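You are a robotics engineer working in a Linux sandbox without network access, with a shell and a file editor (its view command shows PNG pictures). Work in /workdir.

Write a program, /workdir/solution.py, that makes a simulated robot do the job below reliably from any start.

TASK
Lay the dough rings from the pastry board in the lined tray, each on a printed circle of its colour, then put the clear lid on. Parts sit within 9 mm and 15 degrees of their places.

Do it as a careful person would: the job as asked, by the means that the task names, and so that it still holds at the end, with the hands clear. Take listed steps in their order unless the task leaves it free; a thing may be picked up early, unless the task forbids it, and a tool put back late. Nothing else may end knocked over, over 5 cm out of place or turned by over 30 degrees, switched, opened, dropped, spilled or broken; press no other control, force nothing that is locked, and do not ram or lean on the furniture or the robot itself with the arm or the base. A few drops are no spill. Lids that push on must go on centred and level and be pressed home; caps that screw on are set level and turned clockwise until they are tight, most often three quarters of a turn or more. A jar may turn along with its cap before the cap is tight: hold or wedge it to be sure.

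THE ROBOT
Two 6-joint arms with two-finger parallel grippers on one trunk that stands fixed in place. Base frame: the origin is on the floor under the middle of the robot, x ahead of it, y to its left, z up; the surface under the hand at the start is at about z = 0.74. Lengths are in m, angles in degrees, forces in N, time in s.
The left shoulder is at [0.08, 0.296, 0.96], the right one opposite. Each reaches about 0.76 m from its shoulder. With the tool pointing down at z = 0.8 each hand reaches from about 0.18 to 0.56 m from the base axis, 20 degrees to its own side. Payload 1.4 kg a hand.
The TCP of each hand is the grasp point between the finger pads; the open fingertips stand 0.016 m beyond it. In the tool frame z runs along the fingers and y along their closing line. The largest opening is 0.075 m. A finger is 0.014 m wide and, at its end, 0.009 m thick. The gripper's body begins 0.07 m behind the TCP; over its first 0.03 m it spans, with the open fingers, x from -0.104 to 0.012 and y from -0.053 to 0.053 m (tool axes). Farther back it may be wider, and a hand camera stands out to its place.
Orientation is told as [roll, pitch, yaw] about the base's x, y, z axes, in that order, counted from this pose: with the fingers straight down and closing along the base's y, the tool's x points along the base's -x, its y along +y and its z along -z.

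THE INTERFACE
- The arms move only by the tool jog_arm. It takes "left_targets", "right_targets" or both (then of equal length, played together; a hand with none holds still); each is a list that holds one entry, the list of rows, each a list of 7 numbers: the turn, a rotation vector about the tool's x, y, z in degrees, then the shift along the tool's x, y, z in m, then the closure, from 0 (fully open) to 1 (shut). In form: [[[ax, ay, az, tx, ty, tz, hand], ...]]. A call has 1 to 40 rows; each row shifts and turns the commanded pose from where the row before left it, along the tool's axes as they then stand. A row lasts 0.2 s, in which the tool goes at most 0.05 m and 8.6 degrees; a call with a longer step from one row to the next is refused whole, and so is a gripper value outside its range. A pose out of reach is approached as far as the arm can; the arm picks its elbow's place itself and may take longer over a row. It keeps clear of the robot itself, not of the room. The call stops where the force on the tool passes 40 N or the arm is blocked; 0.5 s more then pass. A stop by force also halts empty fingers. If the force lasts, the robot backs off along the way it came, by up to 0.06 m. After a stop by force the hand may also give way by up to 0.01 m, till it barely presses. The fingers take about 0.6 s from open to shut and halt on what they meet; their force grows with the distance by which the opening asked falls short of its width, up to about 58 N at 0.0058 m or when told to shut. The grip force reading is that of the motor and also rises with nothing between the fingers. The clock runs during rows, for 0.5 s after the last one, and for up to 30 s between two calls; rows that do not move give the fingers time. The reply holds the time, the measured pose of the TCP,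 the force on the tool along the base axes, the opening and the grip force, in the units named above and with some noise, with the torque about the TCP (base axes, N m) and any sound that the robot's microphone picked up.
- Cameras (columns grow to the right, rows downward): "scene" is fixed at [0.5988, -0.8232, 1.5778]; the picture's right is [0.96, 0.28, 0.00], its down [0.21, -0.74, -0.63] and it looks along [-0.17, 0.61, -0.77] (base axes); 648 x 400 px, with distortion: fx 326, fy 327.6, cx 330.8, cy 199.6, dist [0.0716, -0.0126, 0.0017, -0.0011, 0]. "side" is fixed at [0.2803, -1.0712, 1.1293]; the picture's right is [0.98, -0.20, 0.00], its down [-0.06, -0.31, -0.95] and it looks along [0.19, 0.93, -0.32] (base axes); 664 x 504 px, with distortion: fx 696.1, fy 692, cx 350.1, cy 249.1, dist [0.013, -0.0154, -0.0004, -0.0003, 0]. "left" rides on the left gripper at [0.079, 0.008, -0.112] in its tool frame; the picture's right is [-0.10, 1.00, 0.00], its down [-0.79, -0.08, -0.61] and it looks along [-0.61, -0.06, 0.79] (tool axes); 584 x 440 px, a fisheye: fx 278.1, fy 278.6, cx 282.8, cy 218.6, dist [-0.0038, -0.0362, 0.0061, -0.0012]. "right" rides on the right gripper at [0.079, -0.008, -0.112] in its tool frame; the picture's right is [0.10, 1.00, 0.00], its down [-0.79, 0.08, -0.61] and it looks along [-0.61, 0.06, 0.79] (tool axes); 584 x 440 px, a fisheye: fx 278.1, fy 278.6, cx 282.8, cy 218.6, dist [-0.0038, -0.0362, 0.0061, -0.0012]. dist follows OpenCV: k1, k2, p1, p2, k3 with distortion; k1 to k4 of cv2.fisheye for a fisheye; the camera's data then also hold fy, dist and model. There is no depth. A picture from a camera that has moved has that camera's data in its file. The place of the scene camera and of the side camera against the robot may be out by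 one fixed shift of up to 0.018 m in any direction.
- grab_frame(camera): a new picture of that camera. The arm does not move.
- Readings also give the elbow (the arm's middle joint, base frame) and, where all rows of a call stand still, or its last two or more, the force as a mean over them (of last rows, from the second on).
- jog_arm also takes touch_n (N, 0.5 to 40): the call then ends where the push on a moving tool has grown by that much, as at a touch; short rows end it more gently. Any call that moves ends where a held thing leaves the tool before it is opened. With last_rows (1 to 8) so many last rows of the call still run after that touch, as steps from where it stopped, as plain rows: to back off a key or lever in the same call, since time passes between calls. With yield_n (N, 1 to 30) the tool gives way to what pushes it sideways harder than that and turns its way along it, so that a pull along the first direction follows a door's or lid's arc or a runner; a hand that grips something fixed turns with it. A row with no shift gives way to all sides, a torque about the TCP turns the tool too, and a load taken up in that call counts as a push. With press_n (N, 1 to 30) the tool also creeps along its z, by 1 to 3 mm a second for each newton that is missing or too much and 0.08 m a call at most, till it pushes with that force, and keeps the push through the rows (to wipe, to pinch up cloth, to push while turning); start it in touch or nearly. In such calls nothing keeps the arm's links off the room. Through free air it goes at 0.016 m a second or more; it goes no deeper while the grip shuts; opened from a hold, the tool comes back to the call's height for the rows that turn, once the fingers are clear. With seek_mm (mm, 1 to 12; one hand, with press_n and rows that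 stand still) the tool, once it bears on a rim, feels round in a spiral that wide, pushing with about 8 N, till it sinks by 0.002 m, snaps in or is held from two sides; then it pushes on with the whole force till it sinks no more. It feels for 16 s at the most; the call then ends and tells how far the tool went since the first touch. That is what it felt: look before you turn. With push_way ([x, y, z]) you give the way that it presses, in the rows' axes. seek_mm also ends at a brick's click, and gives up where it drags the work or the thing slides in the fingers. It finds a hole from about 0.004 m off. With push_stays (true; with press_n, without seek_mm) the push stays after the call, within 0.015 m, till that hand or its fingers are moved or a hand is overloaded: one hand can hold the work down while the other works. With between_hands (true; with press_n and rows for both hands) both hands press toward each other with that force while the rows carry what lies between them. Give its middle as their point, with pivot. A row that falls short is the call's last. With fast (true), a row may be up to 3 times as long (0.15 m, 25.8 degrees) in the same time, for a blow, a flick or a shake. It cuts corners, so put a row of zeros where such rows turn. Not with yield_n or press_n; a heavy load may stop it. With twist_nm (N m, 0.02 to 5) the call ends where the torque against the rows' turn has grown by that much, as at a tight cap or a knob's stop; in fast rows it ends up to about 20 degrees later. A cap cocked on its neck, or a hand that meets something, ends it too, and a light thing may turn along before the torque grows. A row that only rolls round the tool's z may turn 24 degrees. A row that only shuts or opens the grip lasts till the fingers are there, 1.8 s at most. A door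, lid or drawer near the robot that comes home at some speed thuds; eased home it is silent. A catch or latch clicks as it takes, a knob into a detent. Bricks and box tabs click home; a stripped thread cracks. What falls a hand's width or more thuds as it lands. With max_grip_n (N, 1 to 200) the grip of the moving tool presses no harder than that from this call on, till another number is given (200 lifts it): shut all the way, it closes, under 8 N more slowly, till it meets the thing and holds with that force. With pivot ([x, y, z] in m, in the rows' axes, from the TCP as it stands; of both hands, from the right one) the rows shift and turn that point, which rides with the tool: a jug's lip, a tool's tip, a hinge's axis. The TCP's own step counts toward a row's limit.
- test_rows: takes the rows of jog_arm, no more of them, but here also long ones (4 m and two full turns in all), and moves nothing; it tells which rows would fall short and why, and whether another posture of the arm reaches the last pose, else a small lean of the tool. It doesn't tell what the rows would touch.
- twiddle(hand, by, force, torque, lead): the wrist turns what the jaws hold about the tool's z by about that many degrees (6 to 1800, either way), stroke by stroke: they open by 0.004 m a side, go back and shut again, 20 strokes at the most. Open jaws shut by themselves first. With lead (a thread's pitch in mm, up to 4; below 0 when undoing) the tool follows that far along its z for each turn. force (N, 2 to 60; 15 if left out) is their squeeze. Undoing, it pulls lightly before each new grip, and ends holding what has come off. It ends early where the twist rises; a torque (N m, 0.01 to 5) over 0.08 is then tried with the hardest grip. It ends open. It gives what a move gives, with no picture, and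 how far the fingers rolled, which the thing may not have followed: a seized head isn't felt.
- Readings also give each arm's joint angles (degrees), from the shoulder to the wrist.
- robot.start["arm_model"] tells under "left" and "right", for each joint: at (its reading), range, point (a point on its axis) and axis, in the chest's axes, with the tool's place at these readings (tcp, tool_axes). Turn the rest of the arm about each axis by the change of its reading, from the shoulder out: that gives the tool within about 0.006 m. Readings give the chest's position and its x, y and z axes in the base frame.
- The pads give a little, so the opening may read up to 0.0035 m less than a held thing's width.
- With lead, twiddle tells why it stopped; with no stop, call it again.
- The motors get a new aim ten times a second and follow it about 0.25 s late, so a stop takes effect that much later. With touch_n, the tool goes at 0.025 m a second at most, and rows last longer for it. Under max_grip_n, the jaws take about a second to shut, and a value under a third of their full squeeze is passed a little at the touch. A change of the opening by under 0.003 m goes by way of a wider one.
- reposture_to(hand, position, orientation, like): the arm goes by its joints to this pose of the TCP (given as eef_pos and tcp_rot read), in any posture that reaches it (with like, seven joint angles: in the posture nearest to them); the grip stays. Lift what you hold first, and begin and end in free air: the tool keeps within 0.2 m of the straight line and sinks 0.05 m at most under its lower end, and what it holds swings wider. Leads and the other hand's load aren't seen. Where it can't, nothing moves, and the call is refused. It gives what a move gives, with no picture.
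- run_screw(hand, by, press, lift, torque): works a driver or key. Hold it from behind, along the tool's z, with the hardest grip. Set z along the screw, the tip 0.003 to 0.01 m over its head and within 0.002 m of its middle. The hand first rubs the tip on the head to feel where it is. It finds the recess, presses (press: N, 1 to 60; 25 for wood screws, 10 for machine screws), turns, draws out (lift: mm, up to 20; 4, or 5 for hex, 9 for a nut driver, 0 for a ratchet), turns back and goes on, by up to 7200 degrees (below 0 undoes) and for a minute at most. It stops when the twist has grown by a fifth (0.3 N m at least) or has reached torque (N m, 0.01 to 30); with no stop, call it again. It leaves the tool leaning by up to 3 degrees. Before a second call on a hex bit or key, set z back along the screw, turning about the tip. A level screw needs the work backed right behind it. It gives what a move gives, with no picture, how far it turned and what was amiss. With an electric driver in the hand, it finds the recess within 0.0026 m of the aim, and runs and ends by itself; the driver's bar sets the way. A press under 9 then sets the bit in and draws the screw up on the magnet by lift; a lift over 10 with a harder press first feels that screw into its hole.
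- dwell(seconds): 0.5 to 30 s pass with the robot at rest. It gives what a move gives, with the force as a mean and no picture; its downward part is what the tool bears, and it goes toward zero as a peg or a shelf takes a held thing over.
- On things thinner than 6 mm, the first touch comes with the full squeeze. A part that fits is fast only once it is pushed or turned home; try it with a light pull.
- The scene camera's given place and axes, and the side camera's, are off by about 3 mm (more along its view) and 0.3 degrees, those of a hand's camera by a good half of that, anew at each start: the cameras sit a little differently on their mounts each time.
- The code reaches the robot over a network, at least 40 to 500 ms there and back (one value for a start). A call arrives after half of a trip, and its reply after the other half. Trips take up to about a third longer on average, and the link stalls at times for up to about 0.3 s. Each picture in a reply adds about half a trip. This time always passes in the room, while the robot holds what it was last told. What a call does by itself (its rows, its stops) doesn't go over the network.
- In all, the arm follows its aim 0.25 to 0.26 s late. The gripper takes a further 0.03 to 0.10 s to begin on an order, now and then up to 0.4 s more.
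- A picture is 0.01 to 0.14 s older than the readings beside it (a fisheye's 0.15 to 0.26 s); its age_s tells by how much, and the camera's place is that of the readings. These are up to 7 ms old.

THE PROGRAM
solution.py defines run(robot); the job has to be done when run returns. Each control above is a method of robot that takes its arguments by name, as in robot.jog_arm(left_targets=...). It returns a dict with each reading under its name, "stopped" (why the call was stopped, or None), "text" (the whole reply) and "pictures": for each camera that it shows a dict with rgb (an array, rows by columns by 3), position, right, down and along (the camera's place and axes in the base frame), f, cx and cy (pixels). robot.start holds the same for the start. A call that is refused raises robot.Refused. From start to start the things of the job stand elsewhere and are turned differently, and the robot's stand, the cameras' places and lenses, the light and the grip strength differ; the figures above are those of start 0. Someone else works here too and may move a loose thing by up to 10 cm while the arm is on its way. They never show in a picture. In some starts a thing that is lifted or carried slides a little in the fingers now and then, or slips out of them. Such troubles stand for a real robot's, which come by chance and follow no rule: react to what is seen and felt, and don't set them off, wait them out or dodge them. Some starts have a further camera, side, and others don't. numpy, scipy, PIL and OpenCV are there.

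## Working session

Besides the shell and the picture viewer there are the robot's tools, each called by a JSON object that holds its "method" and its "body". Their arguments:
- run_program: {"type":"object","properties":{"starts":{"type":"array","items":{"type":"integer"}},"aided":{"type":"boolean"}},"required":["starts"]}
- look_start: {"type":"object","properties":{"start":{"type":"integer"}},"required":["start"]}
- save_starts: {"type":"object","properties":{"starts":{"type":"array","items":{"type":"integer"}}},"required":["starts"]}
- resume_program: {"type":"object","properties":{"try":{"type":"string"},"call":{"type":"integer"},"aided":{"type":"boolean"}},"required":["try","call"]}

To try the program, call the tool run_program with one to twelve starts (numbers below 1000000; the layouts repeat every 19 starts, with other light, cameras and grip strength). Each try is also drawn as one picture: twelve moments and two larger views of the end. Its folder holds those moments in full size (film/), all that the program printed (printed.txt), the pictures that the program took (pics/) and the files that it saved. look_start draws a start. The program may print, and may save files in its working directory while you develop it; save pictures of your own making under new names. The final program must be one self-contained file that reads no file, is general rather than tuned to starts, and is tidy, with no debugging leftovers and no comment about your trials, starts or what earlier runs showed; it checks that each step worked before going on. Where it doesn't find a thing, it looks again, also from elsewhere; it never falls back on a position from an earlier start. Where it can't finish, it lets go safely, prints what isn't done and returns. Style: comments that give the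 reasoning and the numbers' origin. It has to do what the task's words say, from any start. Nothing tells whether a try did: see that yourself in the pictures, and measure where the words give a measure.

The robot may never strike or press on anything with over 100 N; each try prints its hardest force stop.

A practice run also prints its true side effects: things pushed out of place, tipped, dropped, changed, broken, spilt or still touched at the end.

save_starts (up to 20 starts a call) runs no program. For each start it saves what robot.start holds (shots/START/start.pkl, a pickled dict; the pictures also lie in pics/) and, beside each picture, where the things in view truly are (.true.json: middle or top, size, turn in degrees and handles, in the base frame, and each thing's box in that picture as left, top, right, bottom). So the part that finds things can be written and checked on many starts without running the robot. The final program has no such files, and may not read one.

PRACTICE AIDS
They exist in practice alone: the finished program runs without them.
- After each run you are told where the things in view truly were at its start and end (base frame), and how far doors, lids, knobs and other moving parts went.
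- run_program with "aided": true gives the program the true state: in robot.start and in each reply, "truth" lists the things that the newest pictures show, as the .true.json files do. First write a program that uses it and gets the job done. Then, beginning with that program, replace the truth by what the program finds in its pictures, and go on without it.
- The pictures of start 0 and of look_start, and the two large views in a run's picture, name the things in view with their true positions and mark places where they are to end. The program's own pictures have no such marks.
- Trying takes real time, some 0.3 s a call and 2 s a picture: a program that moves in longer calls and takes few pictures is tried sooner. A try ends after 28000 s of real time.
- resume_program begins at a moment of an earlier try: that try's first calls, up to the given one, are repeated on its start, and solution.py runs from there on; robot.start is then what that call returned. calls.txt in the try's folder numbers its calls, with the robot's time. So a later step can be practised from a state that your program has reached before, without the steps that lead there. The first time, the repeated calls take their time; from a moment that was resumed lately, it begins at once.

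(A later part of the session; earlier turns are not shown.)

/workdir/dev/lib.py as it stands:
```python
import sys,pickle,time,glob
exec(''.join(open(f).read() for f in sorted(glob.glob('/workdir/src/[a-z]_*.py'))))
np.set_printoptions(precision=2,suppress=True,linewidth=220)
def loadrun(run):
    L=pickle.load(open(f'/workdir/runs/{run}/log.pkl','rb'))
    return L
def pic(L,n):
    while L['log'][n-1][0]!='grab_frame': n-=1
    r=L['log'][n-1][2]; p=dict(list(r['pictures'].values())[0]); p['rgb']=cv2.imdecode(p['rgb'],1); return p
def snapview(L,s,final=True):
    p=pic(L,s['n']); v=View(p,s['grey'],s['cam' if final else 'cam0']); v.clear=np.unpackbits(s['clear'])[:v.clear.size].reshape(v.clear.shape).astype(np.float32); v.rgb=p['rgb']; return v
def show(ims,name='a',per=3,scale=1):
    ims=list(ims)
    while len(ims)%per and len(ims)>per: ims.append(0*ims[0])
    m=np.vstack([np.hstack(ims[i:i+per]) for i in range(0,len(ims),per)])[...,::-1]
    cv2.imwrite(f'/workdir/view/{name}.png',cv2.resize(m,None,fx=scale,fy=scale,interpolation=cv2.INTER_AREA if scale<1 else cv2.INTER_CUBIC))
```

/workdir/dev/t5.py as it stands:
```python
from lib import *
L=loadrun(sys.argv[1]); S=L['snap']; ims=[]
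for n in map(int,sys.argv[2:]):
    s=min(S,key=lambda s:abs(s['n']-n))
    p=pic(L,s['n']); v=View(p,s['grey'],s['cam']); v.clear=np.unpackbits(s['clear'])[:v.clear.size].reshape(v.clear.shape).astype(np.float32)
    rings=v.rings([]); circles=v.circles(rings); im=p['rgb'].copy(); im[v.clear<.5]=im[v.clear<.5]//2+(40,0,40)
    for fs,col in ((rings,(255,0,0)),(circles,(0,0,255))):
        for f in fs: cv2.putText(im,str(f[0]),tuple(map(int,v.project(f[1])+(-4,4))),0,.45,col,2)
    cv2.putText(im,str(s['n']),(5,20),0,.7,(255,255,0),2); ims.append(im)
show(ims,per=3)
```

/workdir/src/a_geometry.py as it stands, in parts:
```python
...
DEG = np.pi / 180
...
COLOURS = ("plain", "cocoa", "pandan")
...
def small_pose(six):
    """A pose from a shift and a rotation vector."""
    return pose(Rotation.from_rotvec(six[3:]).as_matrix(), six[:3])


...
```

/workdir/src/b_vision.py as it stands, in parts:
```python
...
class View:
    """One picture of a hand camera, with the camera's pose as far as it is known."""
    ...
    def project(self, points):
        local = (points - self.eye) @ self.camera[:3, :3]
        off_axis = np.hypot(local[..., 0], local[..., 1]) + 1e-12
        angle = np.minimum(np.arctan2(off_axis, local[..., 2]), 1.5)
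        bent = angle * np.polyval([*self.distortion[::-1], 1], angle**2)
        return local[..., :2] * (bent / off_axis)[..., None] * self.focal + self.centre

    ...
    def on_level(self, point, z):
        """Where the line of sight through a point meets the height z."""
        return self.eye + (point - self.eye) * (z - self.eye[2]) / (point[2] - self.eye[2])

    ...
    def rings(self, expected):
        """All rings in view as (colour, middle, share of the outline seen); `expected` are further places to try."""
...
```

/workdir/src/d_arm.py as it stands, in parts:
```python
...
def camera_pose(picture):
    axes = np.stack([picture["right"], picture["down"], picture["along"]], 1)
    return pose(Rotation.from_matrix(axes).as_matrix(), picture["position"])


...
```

{"method": "run_program", "body": {"starts": [1,3,4,5,8,11,13,17], "aided": true}}

```text
start 1: the program ran to its end; ended at 173 s after 84 calls; force stops 0; side effects: none; picture: runs/021_start1/film.png
truly, at the start (base frame, m): lined tray middle [0.42, -0.195, 0.761], turned -90.0 degrees; plain dough ring middle [0.255, 0.316, 0.748], turned 143.0 degrees; plain dough ring middle [0.539, -0.019, 0.757], turned 179.0 degrees; plain dough ring middle [0.486, 0.353, 0.748], turned 172.0 degrees; plain dough ring middle [0.287, 0.079, 0.757], turned -136.0 degrees; plain dough ring middle [0.738, 0.142, 0.748], turned -10.0 degrees; cocoa dough ring middle [0.358, 0.223, 0.757], turned -2.0 degrees; cocoa dough ring middle [0.428, -0.026, 0.757], turned -84.0 degrees; cocoa dough ring middle [0.288, 0.151, 0.757], turned 157.0 degrees; cocoa dough ring middle [0.359, 0.078, 0.757], turned 132.0 degrees; cocoa dough ring middle [0.484, 0.235, 0.757], turned -129.0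 degrees; pandan dough ring middle [0.287, 0.007, 0.757], turned -69.0 degrees; pandan dough ring middle [0.63, 0.085, 0.748], turned -124.0 degrees; pandan dough ring middle [0.49, 0.137, 0.757], turned 106.0 degrees; pandan dough ring middle [0.384, 0.335, 0.748], turned 164.0 degrees; pandan dough ring middle [0.463, 0.056, 0.757], turned -32.0 degrees
truly, at the end (base frame, m): lined tray middle [0.42, -0.195, 0.761], turned -90.0 degrees; plain dough ring middle [0.255, 0.316, 0.748], turned 143.0 degrees; plain dough ring middle [0.539, -0.019, 0.757], turned 179.0 degrees; plain dough ring middle [0.486, 0.353, 0.748], turned 172.0 degrees; plain dough ring middle [0.287, 0.079, 0.757], turned -136.0 degrees; plain dough ring middle [0.738, 0.142, 0.748], turned -10.0 degrees; cocoa dough ring middle [0.358, 0.223, 0.757], turned -2.0 degrees; cocoa dough ring middle [0.428, -0.026, 0.757], turned -84.0 degrees; cocoa dough ring middle [0.288, 0.151, 0.757], turned 157.0 degrees; cocoa dough ring middle [0.36, 0.078, 0.757], turned 132.0 degrees; cocoa dough ring middle [0.484, 0.235, 0.757], turned -129.0 degrees; pandan dough ring middle [0.287, 0.007, 0.757], turned -69.0 degrees; pandan dough ring middle [0.63, 0.085, 0.748], turned -124.0 degrees; pandan dough ring middle [0.481, 0.133, 0.757], turned 105.0 degrees; pandan dough ring middle [0.329, 0.382, 0.748], turned 165.0 degrees; pandan dough ring middle [0.463, 0.056, 0.757], turned -32.0 degrees
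no place
89 Setback: a ring is not where it was
no place
149 Setback: the left arm stopped: stopped in row 31 (left hand): the arm was blocked (forearm on something outside); the c
169 pandan standing pushes 0 steps 1 rings 15 still
TRUE n 15 worst 641.9 mean 346.9 tray [0. 0.]

start 3: the program ran to its end; ended at 170 s after 93 calls; force stops 0; side effects: none; picture: runs/021_start3/film.png
truly, at the start (base frame, m): lined tray middle [0.509, -0.189, 0.761], turned -91.0 degrees; plain dough ring middle [0.337, 0.223, 0.757], turned 90.0 degrees; plain dough ring middle [0.409, 0.007, 0.757], turned -161.0 degrees; plain dough ring middle [0.498, 0.213, 0.757], turned -106.0 degrees; plain dough ring middle [0.337, 0.079, 0.757], turned -136.0 degrees; plain dough ring middle [0.609, 0.119, 0.753], turned -118.0 degrees; cocoa dough ring middle [0.411, 0.31, 0.748], turned -173.0 degrees; cocoa dough ring middle [0.74, 0.121, 0.748], turned 151.0 degrees; cocoa dough ring middle [0.338, 0.151, 0.757], turned 157.0 degrees; cocoa dough ring middle [0.409, 0.078, 0.757], turned 132.0 degrees; cocoa dough ring middle [0.33, 0.304, 0.748], turned -156.0 degrees; pandan dough ring middle [0.337, 0.007, 0.757], turned -69.0 degrees; pandan dough ring middle [0.505, 0.323, 0.748], turned -74.0 degrees; pandan dough ring middle [0.661, 0.011, 0.748], turned 108.0 degrees; pandan dough ring middle [0.63, 0.313, 0.748], turned -13.0 degrees; pandan dough ring middle [0.497, 0.012, 0.757], turned 168.0 degrees
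truly, at the end (base frame, m): lined tray middle [0.509, -0.189, 0.761], turned -91.0 degrees; plain dough ring middle [0.396, 0.176, 0.757], turned 95.0 degrees; plain dough ring middle [0.409, 0.007, 0.757], turned -161.0 degrees; plain dough ring middle [0.498, 0.213, 0.757], turned -106.0 degrees; plain dough ring middle [0.337, 0.079, 0.757], turned -136.0 degrees; plain dough ring middle [0.609, 0.119, 0.753], turned -118.0 degrees; cocoa dough ring middle [0.411, 0.31, 0.748], turned -173.0 degrees; cocoa dough ring middle [0.74, 0.121, 0.748], turned 151.0 degrees; cocoa dough ring middle [0.328, 0.148, 0.757], turned 162.0 degrees; cocoa dough ring middle [0.409, 0.078, 0.757], turned 132.0 degrees; cocoa dough ring middle [0.33, 0.304, 0.748], turned -156.0 degrees; pandan dough ring middle [0.336, 0.007, 0.757], turned -69.0 degrees; pandan dough ring middle [0.502, 0.321, 0.748], turned -74.0 degrees; pandan dough ring middle [0.661, 0.011, 0.748], turned 108.0 degrees; pandan dough ring middle [0.63, 0.313, 0.748], turned -13.0 degrees; pandan dough ring middle [0.497, 0.012, 0.757], turned 168.0 degrees
50 Setback: a ring is not where it was
69 Setback: the left arm stopped: stopped in row 22 (left hand): the arm was blocked (forearm on something outside); the c
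88 pandan standing pushes 0 steps 1 rings 15 still
no place
148 Setback: the left arm stopped: stopped in row 22 (left hand): the arm was blocked (forearm on something outside); the c
166 pandan standing pushes 0 steps 1 rings 15 still
TRUE n 15 worst 574.3 mean 339.7 tray [0. 0.]

start 4: the program ran to its end; ended at 204 s after 100 calls; force stops 1, the hardest at 40 N; side effects: none; picture: runs/021_start4/film.png
truly, at the start (base frame, m): lined tray middle [0.484, -0.203, 0.761], turned -89.0 degrees; plain dough ring middle [0.3, 0.233, 0.757], turned -9.0 degrees; plain dough ring middle [0.45, -0.003, 0.757], turned 9.0 degrees; plain dough ring middle [0.52, 0.301, 0.748], turned -11.0 degrees; plain dough ring middle [0.337, 0.079, 0.757], turned -136.0 degrees; plain dough ring middle [0.644, 0.025, 0.748], turned -70.0 degrees; cocoa dough ring middle [0.314, 0.337, 0.748], turned 163.0 degrees; cocoa dough ring middle [0.648, 0.302, 0.748], turned -80.0 degrees; cocoa dough ring middle [0.338, 0.151, 0.757], turned 157.0 degrees; cocoa dough ring middle [0.459, 0.077, 0.757], turned -6.0 degrees; cocoa dough ring middle [0.369, 0.246, 0.757], turned 2.0 degrees; pandan dough ring middle [0.541, 0.072, 0.757], turned -92.0 degrees; pandan dough ring middle [0.481, 0.223, 0.757], turned -94.0 degrees; pandan dough ring middle [0.756, 0.035, 0.748], turned -166.0 degrees; pandan dough ring middle [0.409, 0.151, 0.757], turned 65.0 degrees; pandan dough ring middle [0.519, 0.144, 0.757], turned -88.0 degrees
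truly, at the end (base frame, m): lined tray middle [0.484, -0.203, 0.761], turned -89.0 degrees; plain dough ring middle [0.301, 0.233, 0.757], turned -9.0 degrees; plain dough ring middle [0.451, -0.003, 0.757], turned 9.0 degrees; plain dough ring middle [0.52, 0.301, 0.748], turned -11.0 degrees; plain dough ring middle [0.291, 0.388, 0.747], turned -127.0 degrees; plain dough ring middle [0.644, 0.026, 0.748], turned -70.0 degrees; cocoa dough ring middle [0.3, 0.336, 0.748], turned 156.0 degrees; cocoa dough ring middle [0.648, 0.302, 0.748], turned -80.0 degrees; cocoa dough ring middle [0.338, 0.15, 0.757], turned 157.0 degrees; cocoa dough ring middle [0.46, 0.077, 0.757], turned -7.0 degrees; cocoa dough ring middle [0.404, 0.292, 0.748], turned 69.0 degrees; pandan dough ring middle [0.541, 0.072, 0.757], turned -92.0 degrees; pandan dough ring middle [0.481, 0.223, 0.757], turned -94.0 degrees; pandan dough ring middle [0.756, 0.035, 0.748], turned -166.0 degrees; pandan dough ring middle [0.41, 0.15, 0.757], turned 65.0 degrees; pandan dough ring middle [0.518, 0.144, 0.757], turned -88.0 degrees
82 cocoa standing pushes 0 steps 1 rings 15 still
no place
147 Setback: the left arm stopped: stopped in row 1 (left hand): the force on the tool passed its limit at 40 N (the readin
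155 plain standing pushes 0 steps 1 rings 15 still
no place
TRUE n 15 worst 545.1 mean 389.3 tray [0. 0.]

start 5: the program ran to its end; ended at 204 s after 107 calls; force stops 0; side effects: none; picture: runs/021_start5/film.png
truly, at the start (base frame, m): lined tray middle [0.497, -0.204, 0.761], turned -88.0 degrees; plain dough ring middle [0.331, 0.312, 0.748], turned -160.0 degrees; plain dough ring middle [0.415, 0.002, 0.757], turned -159.0 degrees; plain dough ring middle [0.504, 0.108, 0.757], turned -9.0 degrees; plain dough ring middle [0.341, 0.072, 0.757], turned -134.0 degrees; plain dough ring middle [0.692, 0.039, 0.748], turned 152.0 degrees; cocoa dough ring middle [0.409, 0.218, 0.757], turned 0.0 degrees; cocoa dough ring middle [0.487, 0.003, 0.757], turned 109.0 degrees; cocoa dough ring middle [0.301, 0.173, 0.757], turned 113.0 degrees; cocoa dough ring middle [0.415, 0.327, 0.748], turned 1.0 degrees; cocoa dough ring middle [0.615, 0.324, 0.748], turned -79.0 degrees; pandan dough ring middle [0.343, 0.0, 0.757], turned -67.0 degrees; pandan dough ring middle [0.481, 0.22, 0.757], turned -92.0 degrees; pandan dough ring middle [0.676, 0.147, 0.748], turned -4.0 degrees; pandan dough ring middle [0.431, 0.106, 0.757], turned -92.0 degrees; pandan dough ring middle [0.566, -0.018, 0.757], turned 26.0 degrees
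truly, at the end (base frame, m): lined tray middle [0.497, -0.204, 0.761], turned -88.0 degrees; plain dough ring middle [0.331, 0.312, 0.748], turned -160.0 degrees; plain dough ring middle [0.417, 0.001, 0.757], turned -159.0 degrees; plain dough ring middle [0.504, 0.109, 0.757], turned -12.0 degrees; plain dough ring middle [0.343, 0.071, 0.757], turned -134.0 degrees; plain dough ring middle [0.692, 0.039, 0.748], turned 152.0 degrees; cocoa dough ring middle [0.41, 0.217, 0.757], turned 0.0 degrees; cocoa dough ring middle [0.488, 0.003, 0.757], turned 108.0 degrees; cocoa dough ring middle [0.302, 0.172, 0.757], turned 113.0 degrees; cocoa dough ring middle [0.415, 0.327, 0.748], turned 1.0 degrees; cocoa dough ring middle [0.615, 0.324, 0.748], turned -79.0 degrees; pandan dough ring middle [0.345, -0.001, 0.757], turned -67.0 degrees; pandan dough ring middle [0.494, 0.218, 0.757], turned -94.0 degrees; pandan dough ring middle [0.676, 0.147, 0.748], turned -4.0 degrees; pandan dough ring middle [0.432, 0.105, 0.757], turned -92.0 degrees; pandan dough ring middle [0.562, -0.02, 0.757], turned 26.0 degrees
66 Setback: the left arm stopped: stopped in row 10 (left hand): the held thing left the tool; the commanded pose is now t
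74 pandan standing pushes 0 steps 1 rings 15 still
94 Setback: the left arm stopped: stopped in row 30 (left hand): the arm was blocked (forearm on something outside); the c
115 plain standing pushes 0 steps 1 rings 15 still
134 Setback: the left arm stopped: stopped in row 31 (left hand): the arm was blocked (forearm on something outside); the c
165 plain standing pushes 0 steps 2 rings 15 still
no place
TRUE n 15 worst 533.6 mean 342.3 tray [0. 0.]

start 8: the program ran to its end; ended at 249 s after 108 calls; force stops 0; side effects: none; picture: runs/021_start8/film.png
truly, at the start (base frame, m): lined tray middle [0.47, -0.195, 0.761], turned -90.0 degrees; plain dough ring middle [0.337, 0.223, 0.757], turned 90.0 degrees; plain dough ring middle [0.409, 0.007, 0.757], turned -161.0 degrees; plain dough ring middle [0.481, 0.151, 0.757], turned -27.0 degrees; plain dough ring middle [0.337, 0.079, 0.757], turned -136.0 degrees; plain dough ring middle [0.513, -0.002, 0.757], turned 55.0 degrees; cocoa dough ring middle [0.408, 0.223, 0.757], turned -2.0 degrees; cocoa dough ring middle [0.688, -0.006, 0.748], turned 166.0 degrees; cocoa dough ring middle [0.338, 0.151, 0.757], turned 157.0 degrees; cocoa dough ring middle [0.409, 0.078, 0.757], turned 132.0 degrees; cocoa dough ring middle [0.701, 0.107, 0.748], turned 105.0 degrees; pandan dough ring middle [0.337, 0.007, 0.757], turned -69.0 degrees; pandan dough ring middle [0.484, 0.356, 0.748], turned -132.0 degrees; pandan dough ring middle [0.61, 0.171, 0.753], turned 1.0 degrees; pandan dough ring middle [0.397, 0.37, 0.748], turned 127.0 degrees; pandan dough ring middle [0.599, 0.351, 0.748], turned 108.0 degrees
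truly, at the end (base frame, m): lined tray middle [0.47, -0.195, 0.761], turned -90.0 degrees; plain dough ring middle [0.337, 0.223, 0.757], turned 90.0 degrees; plain dough ring middle [0.407, 0.009, 0.757], turned -160.0 degrees; plain dough ring middle [0.481, 0.151, 0.757], turned -27.0 degrees; plain dough ring middle [0.336, 0.079, 0.757], turned -135.0 degrees; plain dough ring middle [0.513, -0.002, 0.757], turned 55.0 degrees; cocoa dough ring middle [0.408, 0.223, 0.757], turned -2.0 degrees; cocoa dough ring middle [0.688, -0.006, 0.748], turned 166.0 degrees; cocoa dough ring middle [0.336, 0.149, 0.757], turned 157.0 degrees; cocoa dough ring middle [0.409, 0.078, 0.757], turned 132.0 degrees; cocoa dough ring middle [0.701, 0.107, 0.748], turned 105.0 degrees; pandan dough ring middle [0.337, 0.007, 0.757], turned -69.0 degrees; pandan dough ring middle [0.484, 0.356, 0.748], turned -132.0 degrees; pandan dough ring middle [0.61, 0.171, 0.753], turned 1.0 degrees; pandan dough ring middle [0.397, 0.37, 0.748], turned 127.0 degrees; pandan dough ring middle [0.598, 0.356, 0.748], turned 107.0 degrees
79 Setback: the left arm stopped: stopped in row 33 (left hand): the arm was blocked (forearm on something outside); the c
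103 plain standing pushes 0 steps 1 rings 15 still
126 Setback: the left arm stopped: stopped in row 31 (left hand): the arm was blocked (forearm on something outside); the c
150 cocoa standing pushes 0 steps 1 rings 15 still
no place
221 Setback: the left arm stopped: stopped in row 24 (left hand): the arm was blocked (forearm on something outside); the c
243 pandan standing pushes 0 steps 1 rings 15 still
TRUE n 15 worst 629.5 mean 349.8 tray [0. 0.]

start 11: the program ran to its end; ended at 980 s after 467 calls; force stops 0; side effects: ring plain on the floor; ring cocoa on the floor; ring pandan on the floor; picture: runs/021_start11/film.png
truly, at the start (base frame, m): lined tray middle [0.52, -0.095, 0.761], turned -90.0 degrees; plain dough ring middle [0.374, 0.368, 0.756], turned -167.0 degrees; plain dough ring middle [0.493, 0.081, 0.757], turned 9.0 degrees; plain dough ring middle [0.648, 0.429, 0.748], turned 21.0 degrees; plain dough ring middle [0.387, 0.179, 0.757], turned -136.0 degrees; plain dough ring middle [0.775, 0.101, 0.748], turned -177.0 degrees; cocoa dough ring middle [0.458, 0.323, 0.757], turned -2.0 degrees; cocoa dough ring middle [0.607, 0.088, 0.757], turned -151.0 degrees; cocoa dough ring middle [0.388, 0.251, 0.757], turned 157.0 degrees; cocoa dough ring middle [0.459, 0.178, 0.757], turned 132.0 degrees; cocoa dough ring middle [0.562, 0.43, 0.748], turned 134.0 degrees; pandan dough ring middle [0.387, 0.107, 0.757], turned -69.0 degrees; pandan dough ring middle [0.604, 0.178, 0.757], turned 136.0 degrees; pandan dough ring middle [0.759, 0.29, 0.748], turned 35.0 degrees; pandan dough ring middle [0.459, 0.251, 0.757], turned 65.0 degrees; pandan dough ring middle [0.534, 0.257, 0.757], turned -100.0 degrees
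truly, at the end (base frame, m): lined tray middle [0.52, -0.095, 0.761], turned -90.0 degrees; plain dough ring middle [0.386, 0.37, 0.756], turned -160.0 degrees; plain dough ring middle [0.493, 0.081, 0.757], turned 9.0 degrees; plain dough ring middle [0.648, 0.429, 0.748], turned 21.0 degrees; plain dough ring middle [0.521, -0.023, 0.007], turned -73.0 degrees; plain dough ring middle [0.775, 0.101, 0.748], turned -177.0 degrees; cocoa dough ring middle [0.458, 0.323, 0.757], turned -2.0 degrees; cocoa dough ring middle [0.607, 0.089, 0.757], turned -151.0 degrees; cocoa dough ring middle [0.388, 0.251, 0.757], turned 157.0 degrees; cocoa dough ring middle [0.279, 0.073, 0.008], turned -34.0 degrees; cocoa dough ring middle [0.562, 0.43, 0.748], turned 134.0 degrees; pandan dough ring middle [0.385, 0.107, 0.757], turned -69.0 degrees; pandan dough ring middle [0.605, 0.178, 0.757], turned 136.0 degrees; pandan dough ring middle [0.759, 0.29, 0.748], turned 35.0 degrees; pandan dough ring middle [0.459, 0.251, 0.757], turned 65.0 degrees; pandan dough ring middle [0.348, 0.304, 0.008], turned -140.0 degrees
no place
388 pandan standing pushes 0 steps 7 rings 14 still
678 plain standing pushes 0 steps 7 rings 13 still
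975 cocoa standing pushes 0 steps 7 rings 12 still
TRUE n 15 worst 878.2 mean 434.6 tray [0. 0.]

start 13: the program ran to its end; ended at 190 s after 99 calls; force stops 0; side effects: ring plain on the floor; picture: runs/021_start13/film.png
truly, at the start (base frame, m): lined tray middle [0.482, -0.197, 0.761], turned -90.0 degrees; plain dough ring middle [0.315, 0.166, 0.757], turned 68.0 degrees; plain dough ring middle [0.48, -0.013, 0.757], turned 90.0 degrees; plain dough ring middle [0.43, 0.139, 0.757], turned -172.0 degrees; plain dough ring middle [0.337, 0.079, 0.757], turned -136.0 degrees; plain dough ring middle [0.674, 0.259, 0.748], turned -134.0 degrees; cocoa dough ring middle [0.408, 0.223, 0.757], turned -2.0 degrees; cocoa dough ring middle [0.755, 0.043, 0.748], turned -110.0 degrees; cocoa dough ring middle [0.322, 0.342, 0.748], turned 97.0 degrees; cocoa dough ring middle [0.413, 0.336, 0.748], turned -163.0 degrees; cocoa dough ring middle [0.571, -0.011, 0.757], turned 21.0 degrees; pandan dough ring middle [0.337, 0.007, 0.757], turned -69.0 degrees; pandan dough ring middle [0.554, 0.3, 0.748], turned -54.0 degrees; pandan dough ring middle [0.553, 0.152, 0.757], turned -119.0 degrees; pandan dough ring middle [0.654, -0.002, 0.748], turned 73.0 degrees; pandan dough ring middle [0.55, 0.076, 0.757], turned -5.0 degrees
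truly, at the end (base frame, m): lined tray middle [0.482, -0.197, 0.761], turned -90.0 degrees; plain dough ring middle [0.496, 0.338, 0.007], turned 156.0 degrees; plain dough ring middle [0.48, -0.013, 0.757], turned 90.0 degrees; plain dough ring middle [0.429, 0.141, 0.757], turned -172.0 degrees; plain dough ring middle [0.332, 0.075, 0.757], turned -136.0 degrees; plain dough ring middle [0.674, 0.259, 0.748], turned -134.0 degrees; cocoa dough ring middle [0.409, 0.224, 0.757], turned -2.0 degrees; cocoa dough ring middle [0.755, 0.043, 0.748], turned -110.0 degrees; cocoa dough ring middle [0.322, 0.342, 0.748], turned 97.0 degrees; cocoa dough ring middle [0.413, 0.336, 0.748], turned -163.0 degrees; cocoa dough ring middle [0.572, -0.01, 0.757], turned 21.0 degrees; pandan dough ring middle [0.337, 0.009, 0.757], turned -69.0 degrees; pandan dough ring middle [0.554, 0.3, 0.748], turned -54.0 degrees; pandan dough ring middle [0.554, 0.152, 0.757], turned -119.0 degrees; pandan dough ring middle [0.654, -0.002, 0.748], turned 73.0 degrees; pandan dough ring middle [0.55, 0.077, 0.757], turned -6.0 degrees
63 Setback: the jaws closed to 0.000 m, not on a ring
100 plain standing pushes 0 steps 1 rings 17 still
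120 Setback: the left arm stopped: stopped in row 29 (left hand): the arm was blocked (forearm on something outside); the c
148 plain standing pushes 0 steps 4 rings 17 still
no place
TRUE n 15 worst 881.4 mean 380.3 tray [0. 0.]

start 17: the program ran to its end; ended at 179 s after 86 calls; force stops 0; side effects: none; picture: runs/021_start17/film.png
truly, at the start (base frame, m): lined tray middle [0.385, -0.182, 0.761], turned -85.0 degrees; plain dough ring middle [0.237, 0.273, 0.757], turned 90.0 degrees; plain dough ring middle [0.29, 0.035, 0.757], turned 177.0 degrees; plain dough ring middle [0.357, 0.401, 0.748], turned 62.0 degrees; plain dough ring middle [0.265, 0.375, 0.748], turned -16.0 degrees; plain dough ring middle [0.453, 0.129, 0.757], turned -52.0 degrees; cocoa dough ring middle [0.308, 0.273, 0.757], turned -2.0 degrees; cocoa dough ring middle [0.381, 0.056, 0.757], turned 107.0 degrees; cocoa dough ring middle [0.189, 0.191, 0.755], turned -91.0 degrees; cocoa dough ring middle [0.309, 0.128, 0.757], turned 132.0 degrees; cocoa dough ring middle [0.46, 0.322, 0.755], turned 86.0 degrees; pandan dough ring middle [0.189, 0.116, 0.755], turned 128.0 degrees; pandan dough ring middle [0.669, 0.044, 0.748], turned 13.0 degrees; pandan dough ring middle [0.421, 0.238, 0.757], turned 33.0 degrees; pandan dough ring middle [0.309, 0.201, 0.757], turned 65.0 degrees; pandan dough ring middle [0.381, 0.129, 0.757], turned 40.0 degrees
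truly, at the end (base frame, m): lined tray middle [0.385, -0.182, 0.761], turned -85.0 degrees; plain dough ring middle [0.237, 0.273, 0.757], turned 90.0 degrees; plain dough ring middle [0.248, 0.113, 0.757], turned 180.0 degrees; plain dough ring middle [0.357, 0.401, 0.748], turned 62.0 degrees; plain dough ring middle [0.265, 0.375, 0.748], turned -16.0 degrees; plain dough ring middle [0.446, 0.123, 0.757], turned -53.0 degrees; cocoa dough ring middle [0.308, 0.273, 0.757], turned -2.0 degrees; cocoa dough ring middle [0.381, 0.056, 0.757], turned 107.0 degrees; cocoa dough ring middle [0.189, 0.191, 0.755], turned -91.0 degrees; cocoa dough ring middle [0.309, 0.128, 0.757], turned 132.0 degrees; cocoa dough ring middle [0.46, 0.322, 0.755], turned 86.0 degrees; pandan dough ring middle [0.189, 0.116, 0.755], turned 128.0 degrees; pandan dough ring middle [0.669, 0.044, 0.748], turned 13.0 degrees; pandan dough ring middle [0.421, 0.238, 0.757], turned 33.0 degrees; pandan dough ring middle [0.309, 0.201, 0.757], turned 65.0 degrees; pandan dough ring middle [0.381, 0.129, 0.757], turned 40.0 degrees
56 Setback: a ring is not where it was
81 Setback: the left arm stopped: stopped in row 21 (left hand): the arm was blocked; the commanded pose is now the measur
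101 plain standing pushes 0 steps 1 rings 15 still
no place
no place
TRUE n 15 worst 519.4 mean 387.6 tray [0. 0.]
```

```bash
cd /workdir/dev; export OMP_NUM_THREADS=1; cut -c1-260 ../runs/021_start13/events.txt | head -60; grep -n -B12 "STOOD" ../runs/021_start11/events.txt | cut -c1-200 | head -40
```

```text
  0     0 SURVEY
  5     7   see r (0, 15) 8 - [-0. -0. -0.] +0[316.  80. 748.] +0[405. 140. 748.] +0[291. 168. 748.] +1[378. 218. 748.] +1[373. 312. 748.] +1[287. 322. 748.] +2[320.   5. 748.] +2[505. 275. 748.]
  7    10   see r (21, 24) 11 T [ 2.9 14.9  6.9] +0[476.  15. 748.] +2[542. 108. 748.] +2[542. 184. 748.]
  9    14   see r (13, 17) 14 T [-0.6 -4.1  0.5] +1[562.   6. 755.] +1[741.  66. 748.] +2[642.  19. 748.]
 11    17   see r (22, 23) 15 T [ 0.1  2.8 -2.3] +0[657. 280. 748.]
 13    21   see r (17, 17) 15 T [ 0.3  0.  -0.3]
 18    33   see l (9, 9) 15 T [ 2.1 -8.7  5.6]
 20    35   see l (9, 10) 15 T [2.7 0.1 0.8]
 22    38   see l (5, 5) 15 T [ 1.5  0.6 -0.8]
 24    41   see l (11, 11) 15 T [0.3 0.2 0.3]
 26    44   see l (0, 6) 18 T [ 0. -0.  0.] +0[639. 275. 748.] +0[466.  11. 757.] +1[549.  25. 757.] +2[531. 173. 757.] +2[530. 104. 757.] +2[620.  41. 751.] -1[582.  -2. 754.] -1[764.  54. 747.] -0[680. 270. 747.]
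 28    47   see l (20, 23) 19 T [-0.7 -0.2  1. ] +0[678. 273. 748.] +1[580.   1. 756.] +1[762.  58. 748.] -0[466.  11. 757.] -2[620.  41. 751.]
 28    47   board (array([0.5, 0.1]), 1.5707963267948966, array([0.2, 0.2])) tray [ 497.  -187.6   21.4   58.7   64.2]
 28    47 PICK left plain [640. 277. 748.] cost 1.5 yaw/tilt -8 43 open 68
 30    51   see l (2, 2) 18 T [-0.3 -0.3  2.3] -2[532. 174. 757.]
 32    53   see l (3, 3) 18 T [-0.4  0.4  0. ]
 33    55   trim [-0.9 -0.8 -0.4] -> [-0.9 -0.8 -0.4] 0
 35    61   grip 0.0002 9.9 at [642.5 276.  748.5]
 36    63   grip 0.0681 0.1 at [644.2 286.7 749.2]
 36    63 SETBACK the jaws closed to 0.000 m, not on a ring
 38    66 PICK left plain [321. 172. 757.] cost 1.6 yaw/tilt -38 43 open 73
 40    70   see l (3, 3) 18 T [-0.4  0.8 -0.3]
 42    72   see l (2, 2) 18 T [0.8 0.  0.8]
 44    76   trim [-2.4  1.3 -1.2] -> [ 1.4 -0.4  1.6] 1
 46    80   grip 0.0506 11.1 at [321.5 170.6 756.1]
 46    80   held [0.1 0.  7.3] 44
 50    93   grip 0.0696 0.0 at [289.9 286.1 775. ]
 52    95 STOOD [281.3 307.  765.3] [0.5 0.8 0.1] []
 54   100   see l (7, 7) 17 T [-0.   0.2  0.1]
 55   100 PICK left plain [436. 148. 758.] cost 1.5 yaw/tilt -22 43 open 73
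 57   104   see l (5, 5) 17 T [-0.4  0.3  0.5]
 59   106   see l (4, 4) 17 T [-0.4  0.1  0. ]
 61   109   trim [-2.5  0.1 -1.4] -> [-0.3  0.3 -0. ] 1
 63   113   grip 0.0508 10.7 at [437.6 147.8 757.3]
 63   113   held [ 1.1 -0.   8.3] 44
 64   120 SETBACK the left arm stopped: stopped in row 29 (left hand): the arm was blocked (forearm on something outside); the commanded pose is now the measured one
 71   134   grip 0.0747 0.0 at [436.2 150.2 757.1]
 73   136 STOOD [308.1 363.3 765.3] [0.  1.  0.1] []
 75   140   see l (11, 12) 16 T [ 0.6 -0.6 -0.4] +0[435. 148. 757.] -0[641. 278. 748.]
 77   143   see l (2, 6) 17 T [0.2 0.6 0.2] +0[639. 277. 748.] +2[529. 314. 748.] +2[623.  41. 751.] -2[664.  13. 747.] -0[678. 274. 748.] ~2[-27.6  10.3   1.5]
 79   145   see l (5, 8) 17 T [-2.3 -0.6 -0.6] +0[681. 273. 748.] +2[661.  13. 748.] -0[639. 277. 748.] -2[623.  41. 751.] ~2[27.8 -9.8  0. ]
 81   148   see l (20, 20) 17 T [-0.2 -1.  -0.2]
 82   148 PICK right plain [347.  84. 758.] cost 1.6 yaw/tilt 59 43 open 70
 85   158   see r (3, 3) 17 T [ 0.2 -2.6 -1.3]
 87   160   see r (3, 3) 17 T [ 0.1  0.1 -0.1]
 88   162   trim [-1.6  0.  -0.3] -> [-1.6  0.  -0.3] 0
 90   166   grip 0.0499 6.1 at [345.5  86.1 758.5]
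 90   166   held [ 2. -0.  8.] 44
 93   174   grip 0.0747 0.0 at [342.9  81.  758.6]
 97   186   see l (9, 10) 17 T [ 0.2 -0.1  0.1] +0[340.  79. 757.]
 98   190 TRUE 0:[-28 270   5] 3:[ 13 561  -4] 3:[ 13 413   5] 3:[  9 338   5] 4:[ 55 259  -4] 5:[-43 539  -4] 6:[-14 421   5] 6:[-10 533  -4] 9:[156 240  -4] 9:[-27 187   5] 10:[-33 208   5] 11:[  6 274   5] 12:[  14  471 -745] 12:[ -2 120   5] 14:[ 75 392  -
17- 34    66   trim [-0.6 -1.  -0.2] -> [-0.6 -1.  -0.2] 0
18- 36    70   grip 0.0491 4.8 at [379.6 106.6 757.1]
19- 36    70   held [1.4 0.  8.9] 43
20- 39    78   grip 0.075 0.1 at [378.4 105.7 757.3]
21- 43    90   see l (13, 14) 15 T [ 0.6 -0.1  0.3] +2[377. 106. 757.]
22- 43    90 PICK left pandan [528. 254. 756.] cost 1.6 yaw/tilt -18 43 open 70
23- 45    94   see l (6, 6) 15 T [ 2.6 -0.6  0.4]
24- 47    97   see l (4, 4) 15 T [0.1 0.1 1.1]
25- 48    99   trim [-0.4 -1.1  0.6] -> [-0.4 -1.1  0.6] 0
26- 50   103   grip 0.0481 6.4 at [531.2 251.2 757.9]
27- 50   103   held [3.5 0.  8.2] 44
28- 54   117   grip 0.0701 0.0 at [285.4 359.5 769. ]
29: 56   119 STOOD [273.9 369.5 765.3] [0.4 0.9 0.1] []
--
93-176   377   see l (13, 13) 14 T [-0.  -0.1  0.1]
94-178   380   see l (24, 24) 14 T [-0.   0.1 -0.4]
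95-180   384   see l (18, 18) 14 T [ 0.2 -0.1  0.2]
96-182   388   see l (17, 17) 14 T [0.4 0.4 0.1]
97-182   388   board (array([0.5, 0.2]), 0.0, array([0.1, 0.1])) tray [509.8 -99.4  -9.7  58.7  64.2]
98-183   388 PICK left plain [379. 176. 759.] cost 1.6 yaw/tilt -9 43 open 62
99-185   393   see l (6, 6) 14 T [ 1.  -1.3 -0.1]
100-187   396   see l (5, 5) 14 T [ 0.1  0.2 -0. ]
101-189   399   trim [-3.8  1.1 -2.1] -> [ 0.3 -1.   1. ] 1
102-191   403   grip 0.0509 5.9 at [379.4 174.1 757.2]
103-191   403   held [-0.3  0.   7.3] 44
104-195   415   grip 0.0698 0.0 at [255.1 388.5 763.2]
105:197   417 STOOD [257.9 389.5 765.3] [0.8 0.6 0.1] []
--
169-317   668   see l (7, 7) 13 T [ 0.1 -0.1  0.1]
170-319   671   see l (22, 22) 13 T [-0.4  0.1 -0.1]
171-321   675   see l (18, 18) 13 T [-0.1 -0.   0.1]
172-323   678   see l (20, 20) 13 T [0.1 0.3 0.2]
173-323   678   board (array([0.5, 0.2]), 1.5522800335258482, array([0.2, 0.2])) tray [510.  -98.8  -8.6  58.7  64.2]
174-324   678 PICK left cocoa [451. 175. 757.] cost 1.5 yaw/tilt -12 43 open 63
175-326   682   see l (5, 5) 13 T [ 0.4 -1.1  0. ]
176-328   684   see l (4, 4) 13 T [ 0.3 -0.1 -0.2]
177-330   688   trim [-2.2  0.3 -1.9] -> [-0.4 -1.  -0.2] 1
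178-332   691   grip 0.0494 5.7 at [452.3 173.2 757.3]
179-332   691   held [1.3 0.  7.9] 43
180-336   704   grip 0.0698 0.0 at [256.6 118.7 765.3]
```

```bash
cd /workdir/dev; export OMP_NUM_THREADS=1; cat > /tmp/q.py <<'E'
import sys; sys.path.insert(0,'/workdir/dev')
from lib import *
L=loadrun('021_start13')
for j in list(range(19,30))+list(range(73,80)):
    n,k,r=L['log'][j]
    p=list(r.get('pictures',{}).values())
    print(j+1,n,r.get('time_s'),r.get('left_eef_pos'),r.get('left_tcp_rot'),r.get('left_force'),r.get('left_joint angles'),r.get('stopped'),(p[0].get('age_s'),np.array(p[0]['position'])*1000) if p else '')
E
python3 /tmp/q.py; python3 t5.py 021_start13 24 26 28 75 77 79
```

```text
20 grab_frame None None None None None None (0.168, array([ 193.4,  147.7, 1059.1]))
21 jog_arm 38.4 [0.2901, 0.2594, 0.9343] [-2.1, 11.7, -36.9] [4.0, -2.0, 0.5] [15.5, 12.1, 0.0, 104.8, 74.7, 92.3, -20.9] None 
22 grab_frame None None None None None None (0.177, array([ 253. ,  302.5, 1060.7]))
23 jog_arm 40.9 [0.412, 0.2449, 0.9309] [-2.3, 0.1, -39.4] [-6.7, 0.5, -1.6] [11.3, 29.1, 0.0, 79.2, 72.9, 88.1, -28.1] None 
24 grab_frame None None None None None None (0.166, array([ 358.5,  305.2, 1043.9]))
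25 jog_arm 43.9 [0.5504, 0.204, 0.9357] [-1.1, -15.2, -26.1] [2.2, -1.7, 3.0] [10.7, 56.4, 0.0, 30.3, 78.8, 85.0, -14.9] None 
26 grab_frame None None None None None None (0.191, array([ 459.2,  259.9, 1023.4]))
27 jog_arm 46.6 [0.5019, 0.0559, 0.9379] [0.6, -17.0, -15.3] [-6.3, 3.3, -2.6] [29.3, 54.6, 0.0, 33.6, 75.5, 94.6, 13.4] None 
28 grab_frame None None None None None None (0.173, array([ 398.7,   91.5, 1023.3]))
29 jog_arm 50.8 [0.6301, 0.2666, 0.8197] [-0.4, -38.9, -9.9] [0.0, -0.2, 2.9] [2.3, 49.9, 0.0, 76.1, 15.4, 84.8, -6.0] None 
30 grab_frame None None None None None None (0.185, array([501.3, 298.6, 858. ]))
74 jog_arm 139.8 [0.3919, 0.1626, 0.9332] [-0.4, 4.6, -24.2] [-7.3, 3.7, -1.9] [22.6, 34.6, 0.0, 71.0, 79.0, 89.7, -1.6] None 
75 grab_frame None None None None None None (0.175, array([ 331.1,  199.6, 1052.3]))
76 jog_arm 143.0 [0.5647, 0.2715, 0.9328] [0.2, -15.6, -3.6] [-0.6, -0.9, 2.0] [3.3, 57.0, 0.0, 30.1, 77.3, 90.1, -0.3] None 
77 grab_frame None None None None None None (0.185, array([ 459.1,  286.4, 1021.3]))
78 jog_arm 144.7 [0.5653, 0.2633, 0.9239] [-0.4, -15.0, -4.9] [-4.9, 1.2, -0.2] [4.0, 58.1, 0.0, 30.0, 77.0, 89.4, -0.8] None 
79 grab_frame None None None None None None (0.168, array([ 460.6,  281.7, 1013. ]))
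80 jog_arm 147.6 [0.5165, 0.0784, 0.9284] [-1.2, -16.5, -26.0] [-2.0, 0.5, -2.8] [25.5, 55.1, 0.0, 34.8, 73.6, 88.6, -0.5] None 
```

View /workdir/view/a.png

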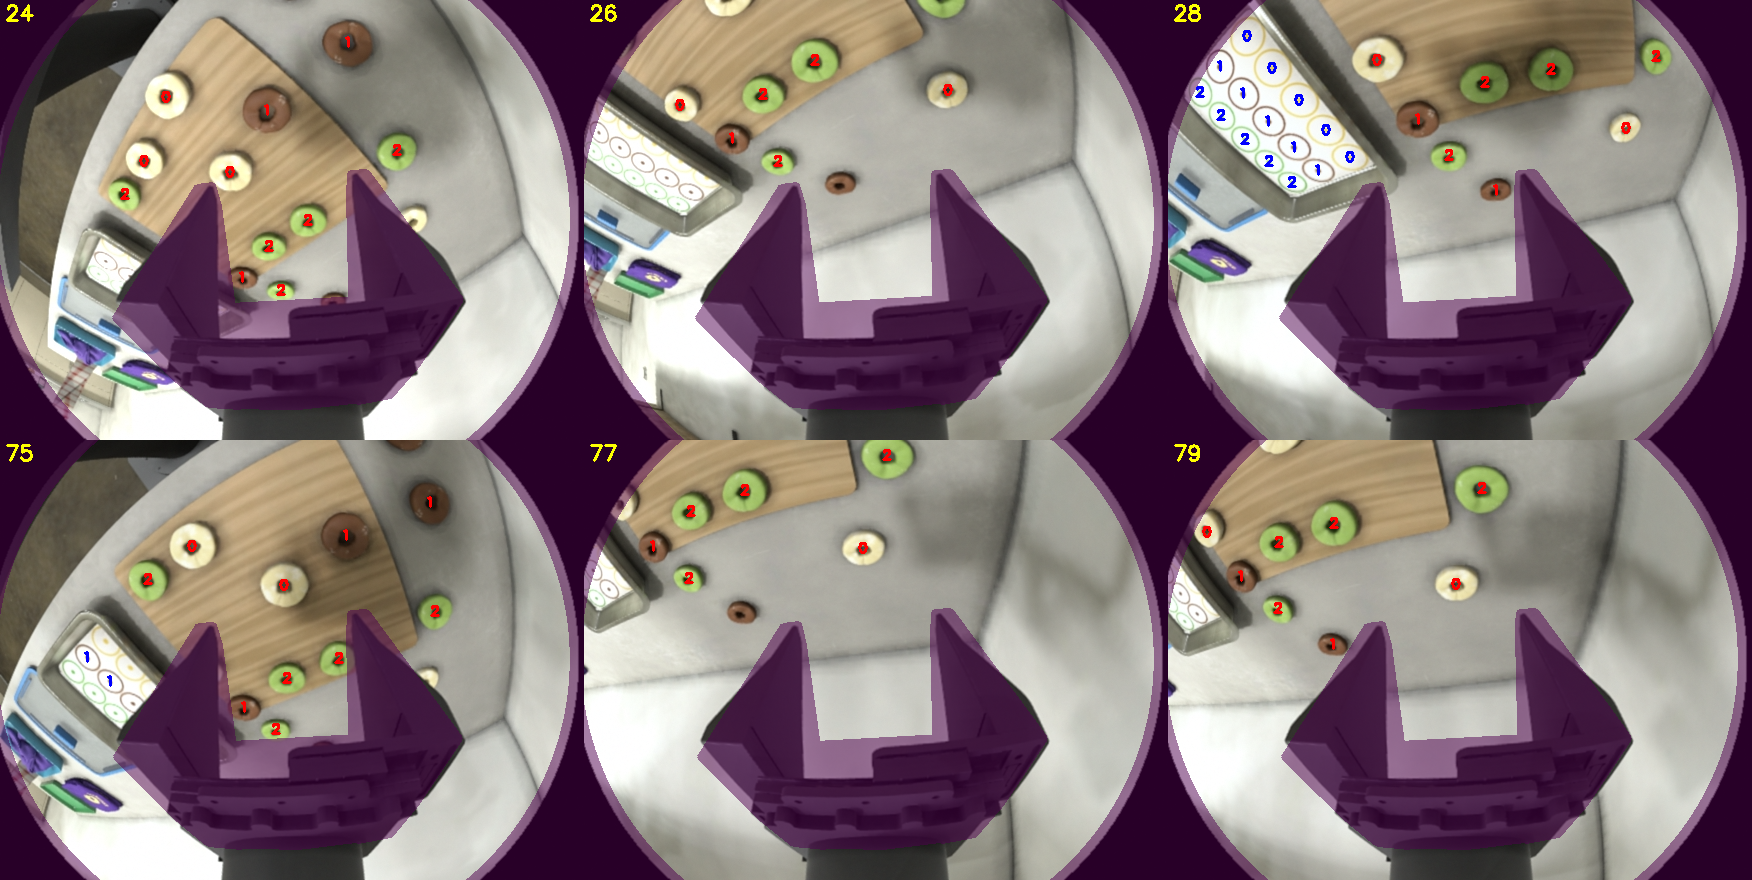

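```bash
cd /workdir/dev; export OMP_NUM_THREADS=1; cat > t13.py <<'E'
from lib import *
from scipy.optimize import least_squares
L=loadrun(sys.argv[1]); S=L['snap']
for s in S:
    if s['n'] not in map(int,sys.argv[2:]): continue
    p=pic(L,s['n']); v=View(p,s['grey'],s['cam0']); v.clear=np.unpackbits(s['clear'])[:v.clear.size].reshape(v.clear.shape).astype(np.float32)
    T=[(COLOURS.index(t['name'].split()[0]),np.array(t['centre'])) for t in L['log'][s['n']-1][2]['truth'] if 'ring' in t['name']]
    F=v.rings([]); px=np.array([v.project(f[1]) for f in F]); P=np.array([min((q for c,q in T if c==f[0]),key=lambda q:np.linalg.norm(q-v.on_level(f[1],.755))) for f in F])
    c0=s['cam0']
    def res(x):
        v.camera=c0@small_pose(x); return (v.project(P)-px).ravel()
    r=least_squares(res,np.zeros(6),loss='soft_l1'); C=c0@small_pose(r.x); rd=camera_pose(p)
    print(s['n'],len(F),'rms %.1f'%np.sqrt(np.mean(r.fun**2)),'true-belief',(C[:3,3]-c0[:3,3])*1000,Rotation.from_matrix(C[:3,:3]@c0[:3,:3].T).as_rotvec()/DEG,'| true-read',(C[:3,3]-rd[:3,3])*1000,Rotation.from_matrix(C[:3,:3]@rd[:3,:3].T).as_rotvec()/DEG,'q',s['q']/DEG,s['way'])
E
python3 t13.py 021_start13 18 20 22 24 26 28 54 75 77 79 81
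```

```text
18 8 rms 0.3 true-belief [-12.05  -4.08  -1.6 ] [-3.6  -3.93  0.34] | true-read [-10.61  -4.19  -5.06] [-3.17 -3.76  0.5 ] q [45.94 31.19 74.83 70.84 89.39 -9.15] [ 1.  1. -1.  1. -1. -1.]
20 10 rms 55.7 true-belief [ -1.86 -11.55  -2.78] [ 1.2  -0.02 -1.12] | true-read [ -7.78 -15.77 -10.74] [-1.52 -3.78  0.41] q [47.27 17.7  97.43 75.39 88.58  5.48] [ 1. -1.  1.  1. -1.  1.]
22 5 rms 0.4 true-belief [ -8.65 -12.71  -4.15] [ 1.41 -1.38 -0.84] | true-read [-13.35 -13.15 -10.85] [ 0.66 -5.63  0.36] q [ 15.5   12.18 104.73  74.76  92.28 -20.96] [-1. -1.  1. -1.  1. -1.]
24 11 rms 0.6 true-belief [-6.96 -4.83 -2.41] [-0.33 -0.8  -1.5 ] | true-read [-10.38  -2.15  -8.17] [-0.63 -4.89  0.05] q [ 11.3   29.07  79.16  72.94  88.02 -28.11] [-1.  1. -1. -1. -1. -1.]
26 6 rms 0.6 true-belief [ -6.46 -10.15   6.88] [-0.85 -5.05 -0.84] | true-read [-10.06  -4.15   1.72] [-1.43 -9.11  0.46] q [ 10.69  56.36  30.52  78.74  84.94 -14.92] [-1.    1.    1.   -0.89 -1.    1.  ]
28 8 rms 0.6 true-belief [-9.91 -3.33  0.88] [-0.51 -0.45 -1.55] | true-read [-10.57   0.03  -4.87] [-2.24 -3.91  0.06] q [29.29 54.56 33.6  75.46 94.64 13.41] [ 1.    0.26 -1.   -1.    1.    1.  ]
54 5 rms 0.9 true-belief [-10.49 -14.97  -1.32] [ 1.56 -1.57 -0.94] | true-read [-15.89 -10.94 -10.47] [ 1.48 -6.08  0.88] q [  4.57  14.15 102.39  75.87  89.79  -0.42] [ 1. -1.  1. -1.  1. -1.]
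75 10 rms 0.5 true-belief [-6.3  -6.18 -1.9 ] [-0.03 -0.49 -1.73] | true-read [-10.24  -2.77  -9.95] [-1.49 -4.97  0.33] q [22.56 34.7  70.82 79.09 89.73 -1.63] [ 1.  1. -1.  1.  1. -1.]
77 6 rms 0.5 true-belief [ 2.22 -8.97  9.08] [-0.63 -3.68 -1.31] | true-read [-3.22 -1.34  3.14] [-0.96 -7.4   0.36] q [ 3.3  57.09 29.9  77.39 90.12 -0.29] [-1.  1. -1. -1.  1.  1.]
79 8 rms 1.1 true-belief [-9.29 -9.42 -4.26] [-0.16 -0.24 -1.5 ] | true-read [-14.06   0.33  -9.78] [-0.39 -4.45  0.84] q [ 4.02 58.09 30.04 76.88 89.37 -0.85] [ 1.  1. -1. -1. -1. -1.]
81 7 rms 0.7 true-belief [-10.31  -7.13  -3.71] [-0.66 -0.64 -0.99] | true-read [-12.09  -1.2   -8.09] [-1.75 -4.57  0.54] q [25.49 55.1  34.82 73.59 88.66 -0.48] [ 1.   -0.03 -1.    1.   -1.    1.  ]
```

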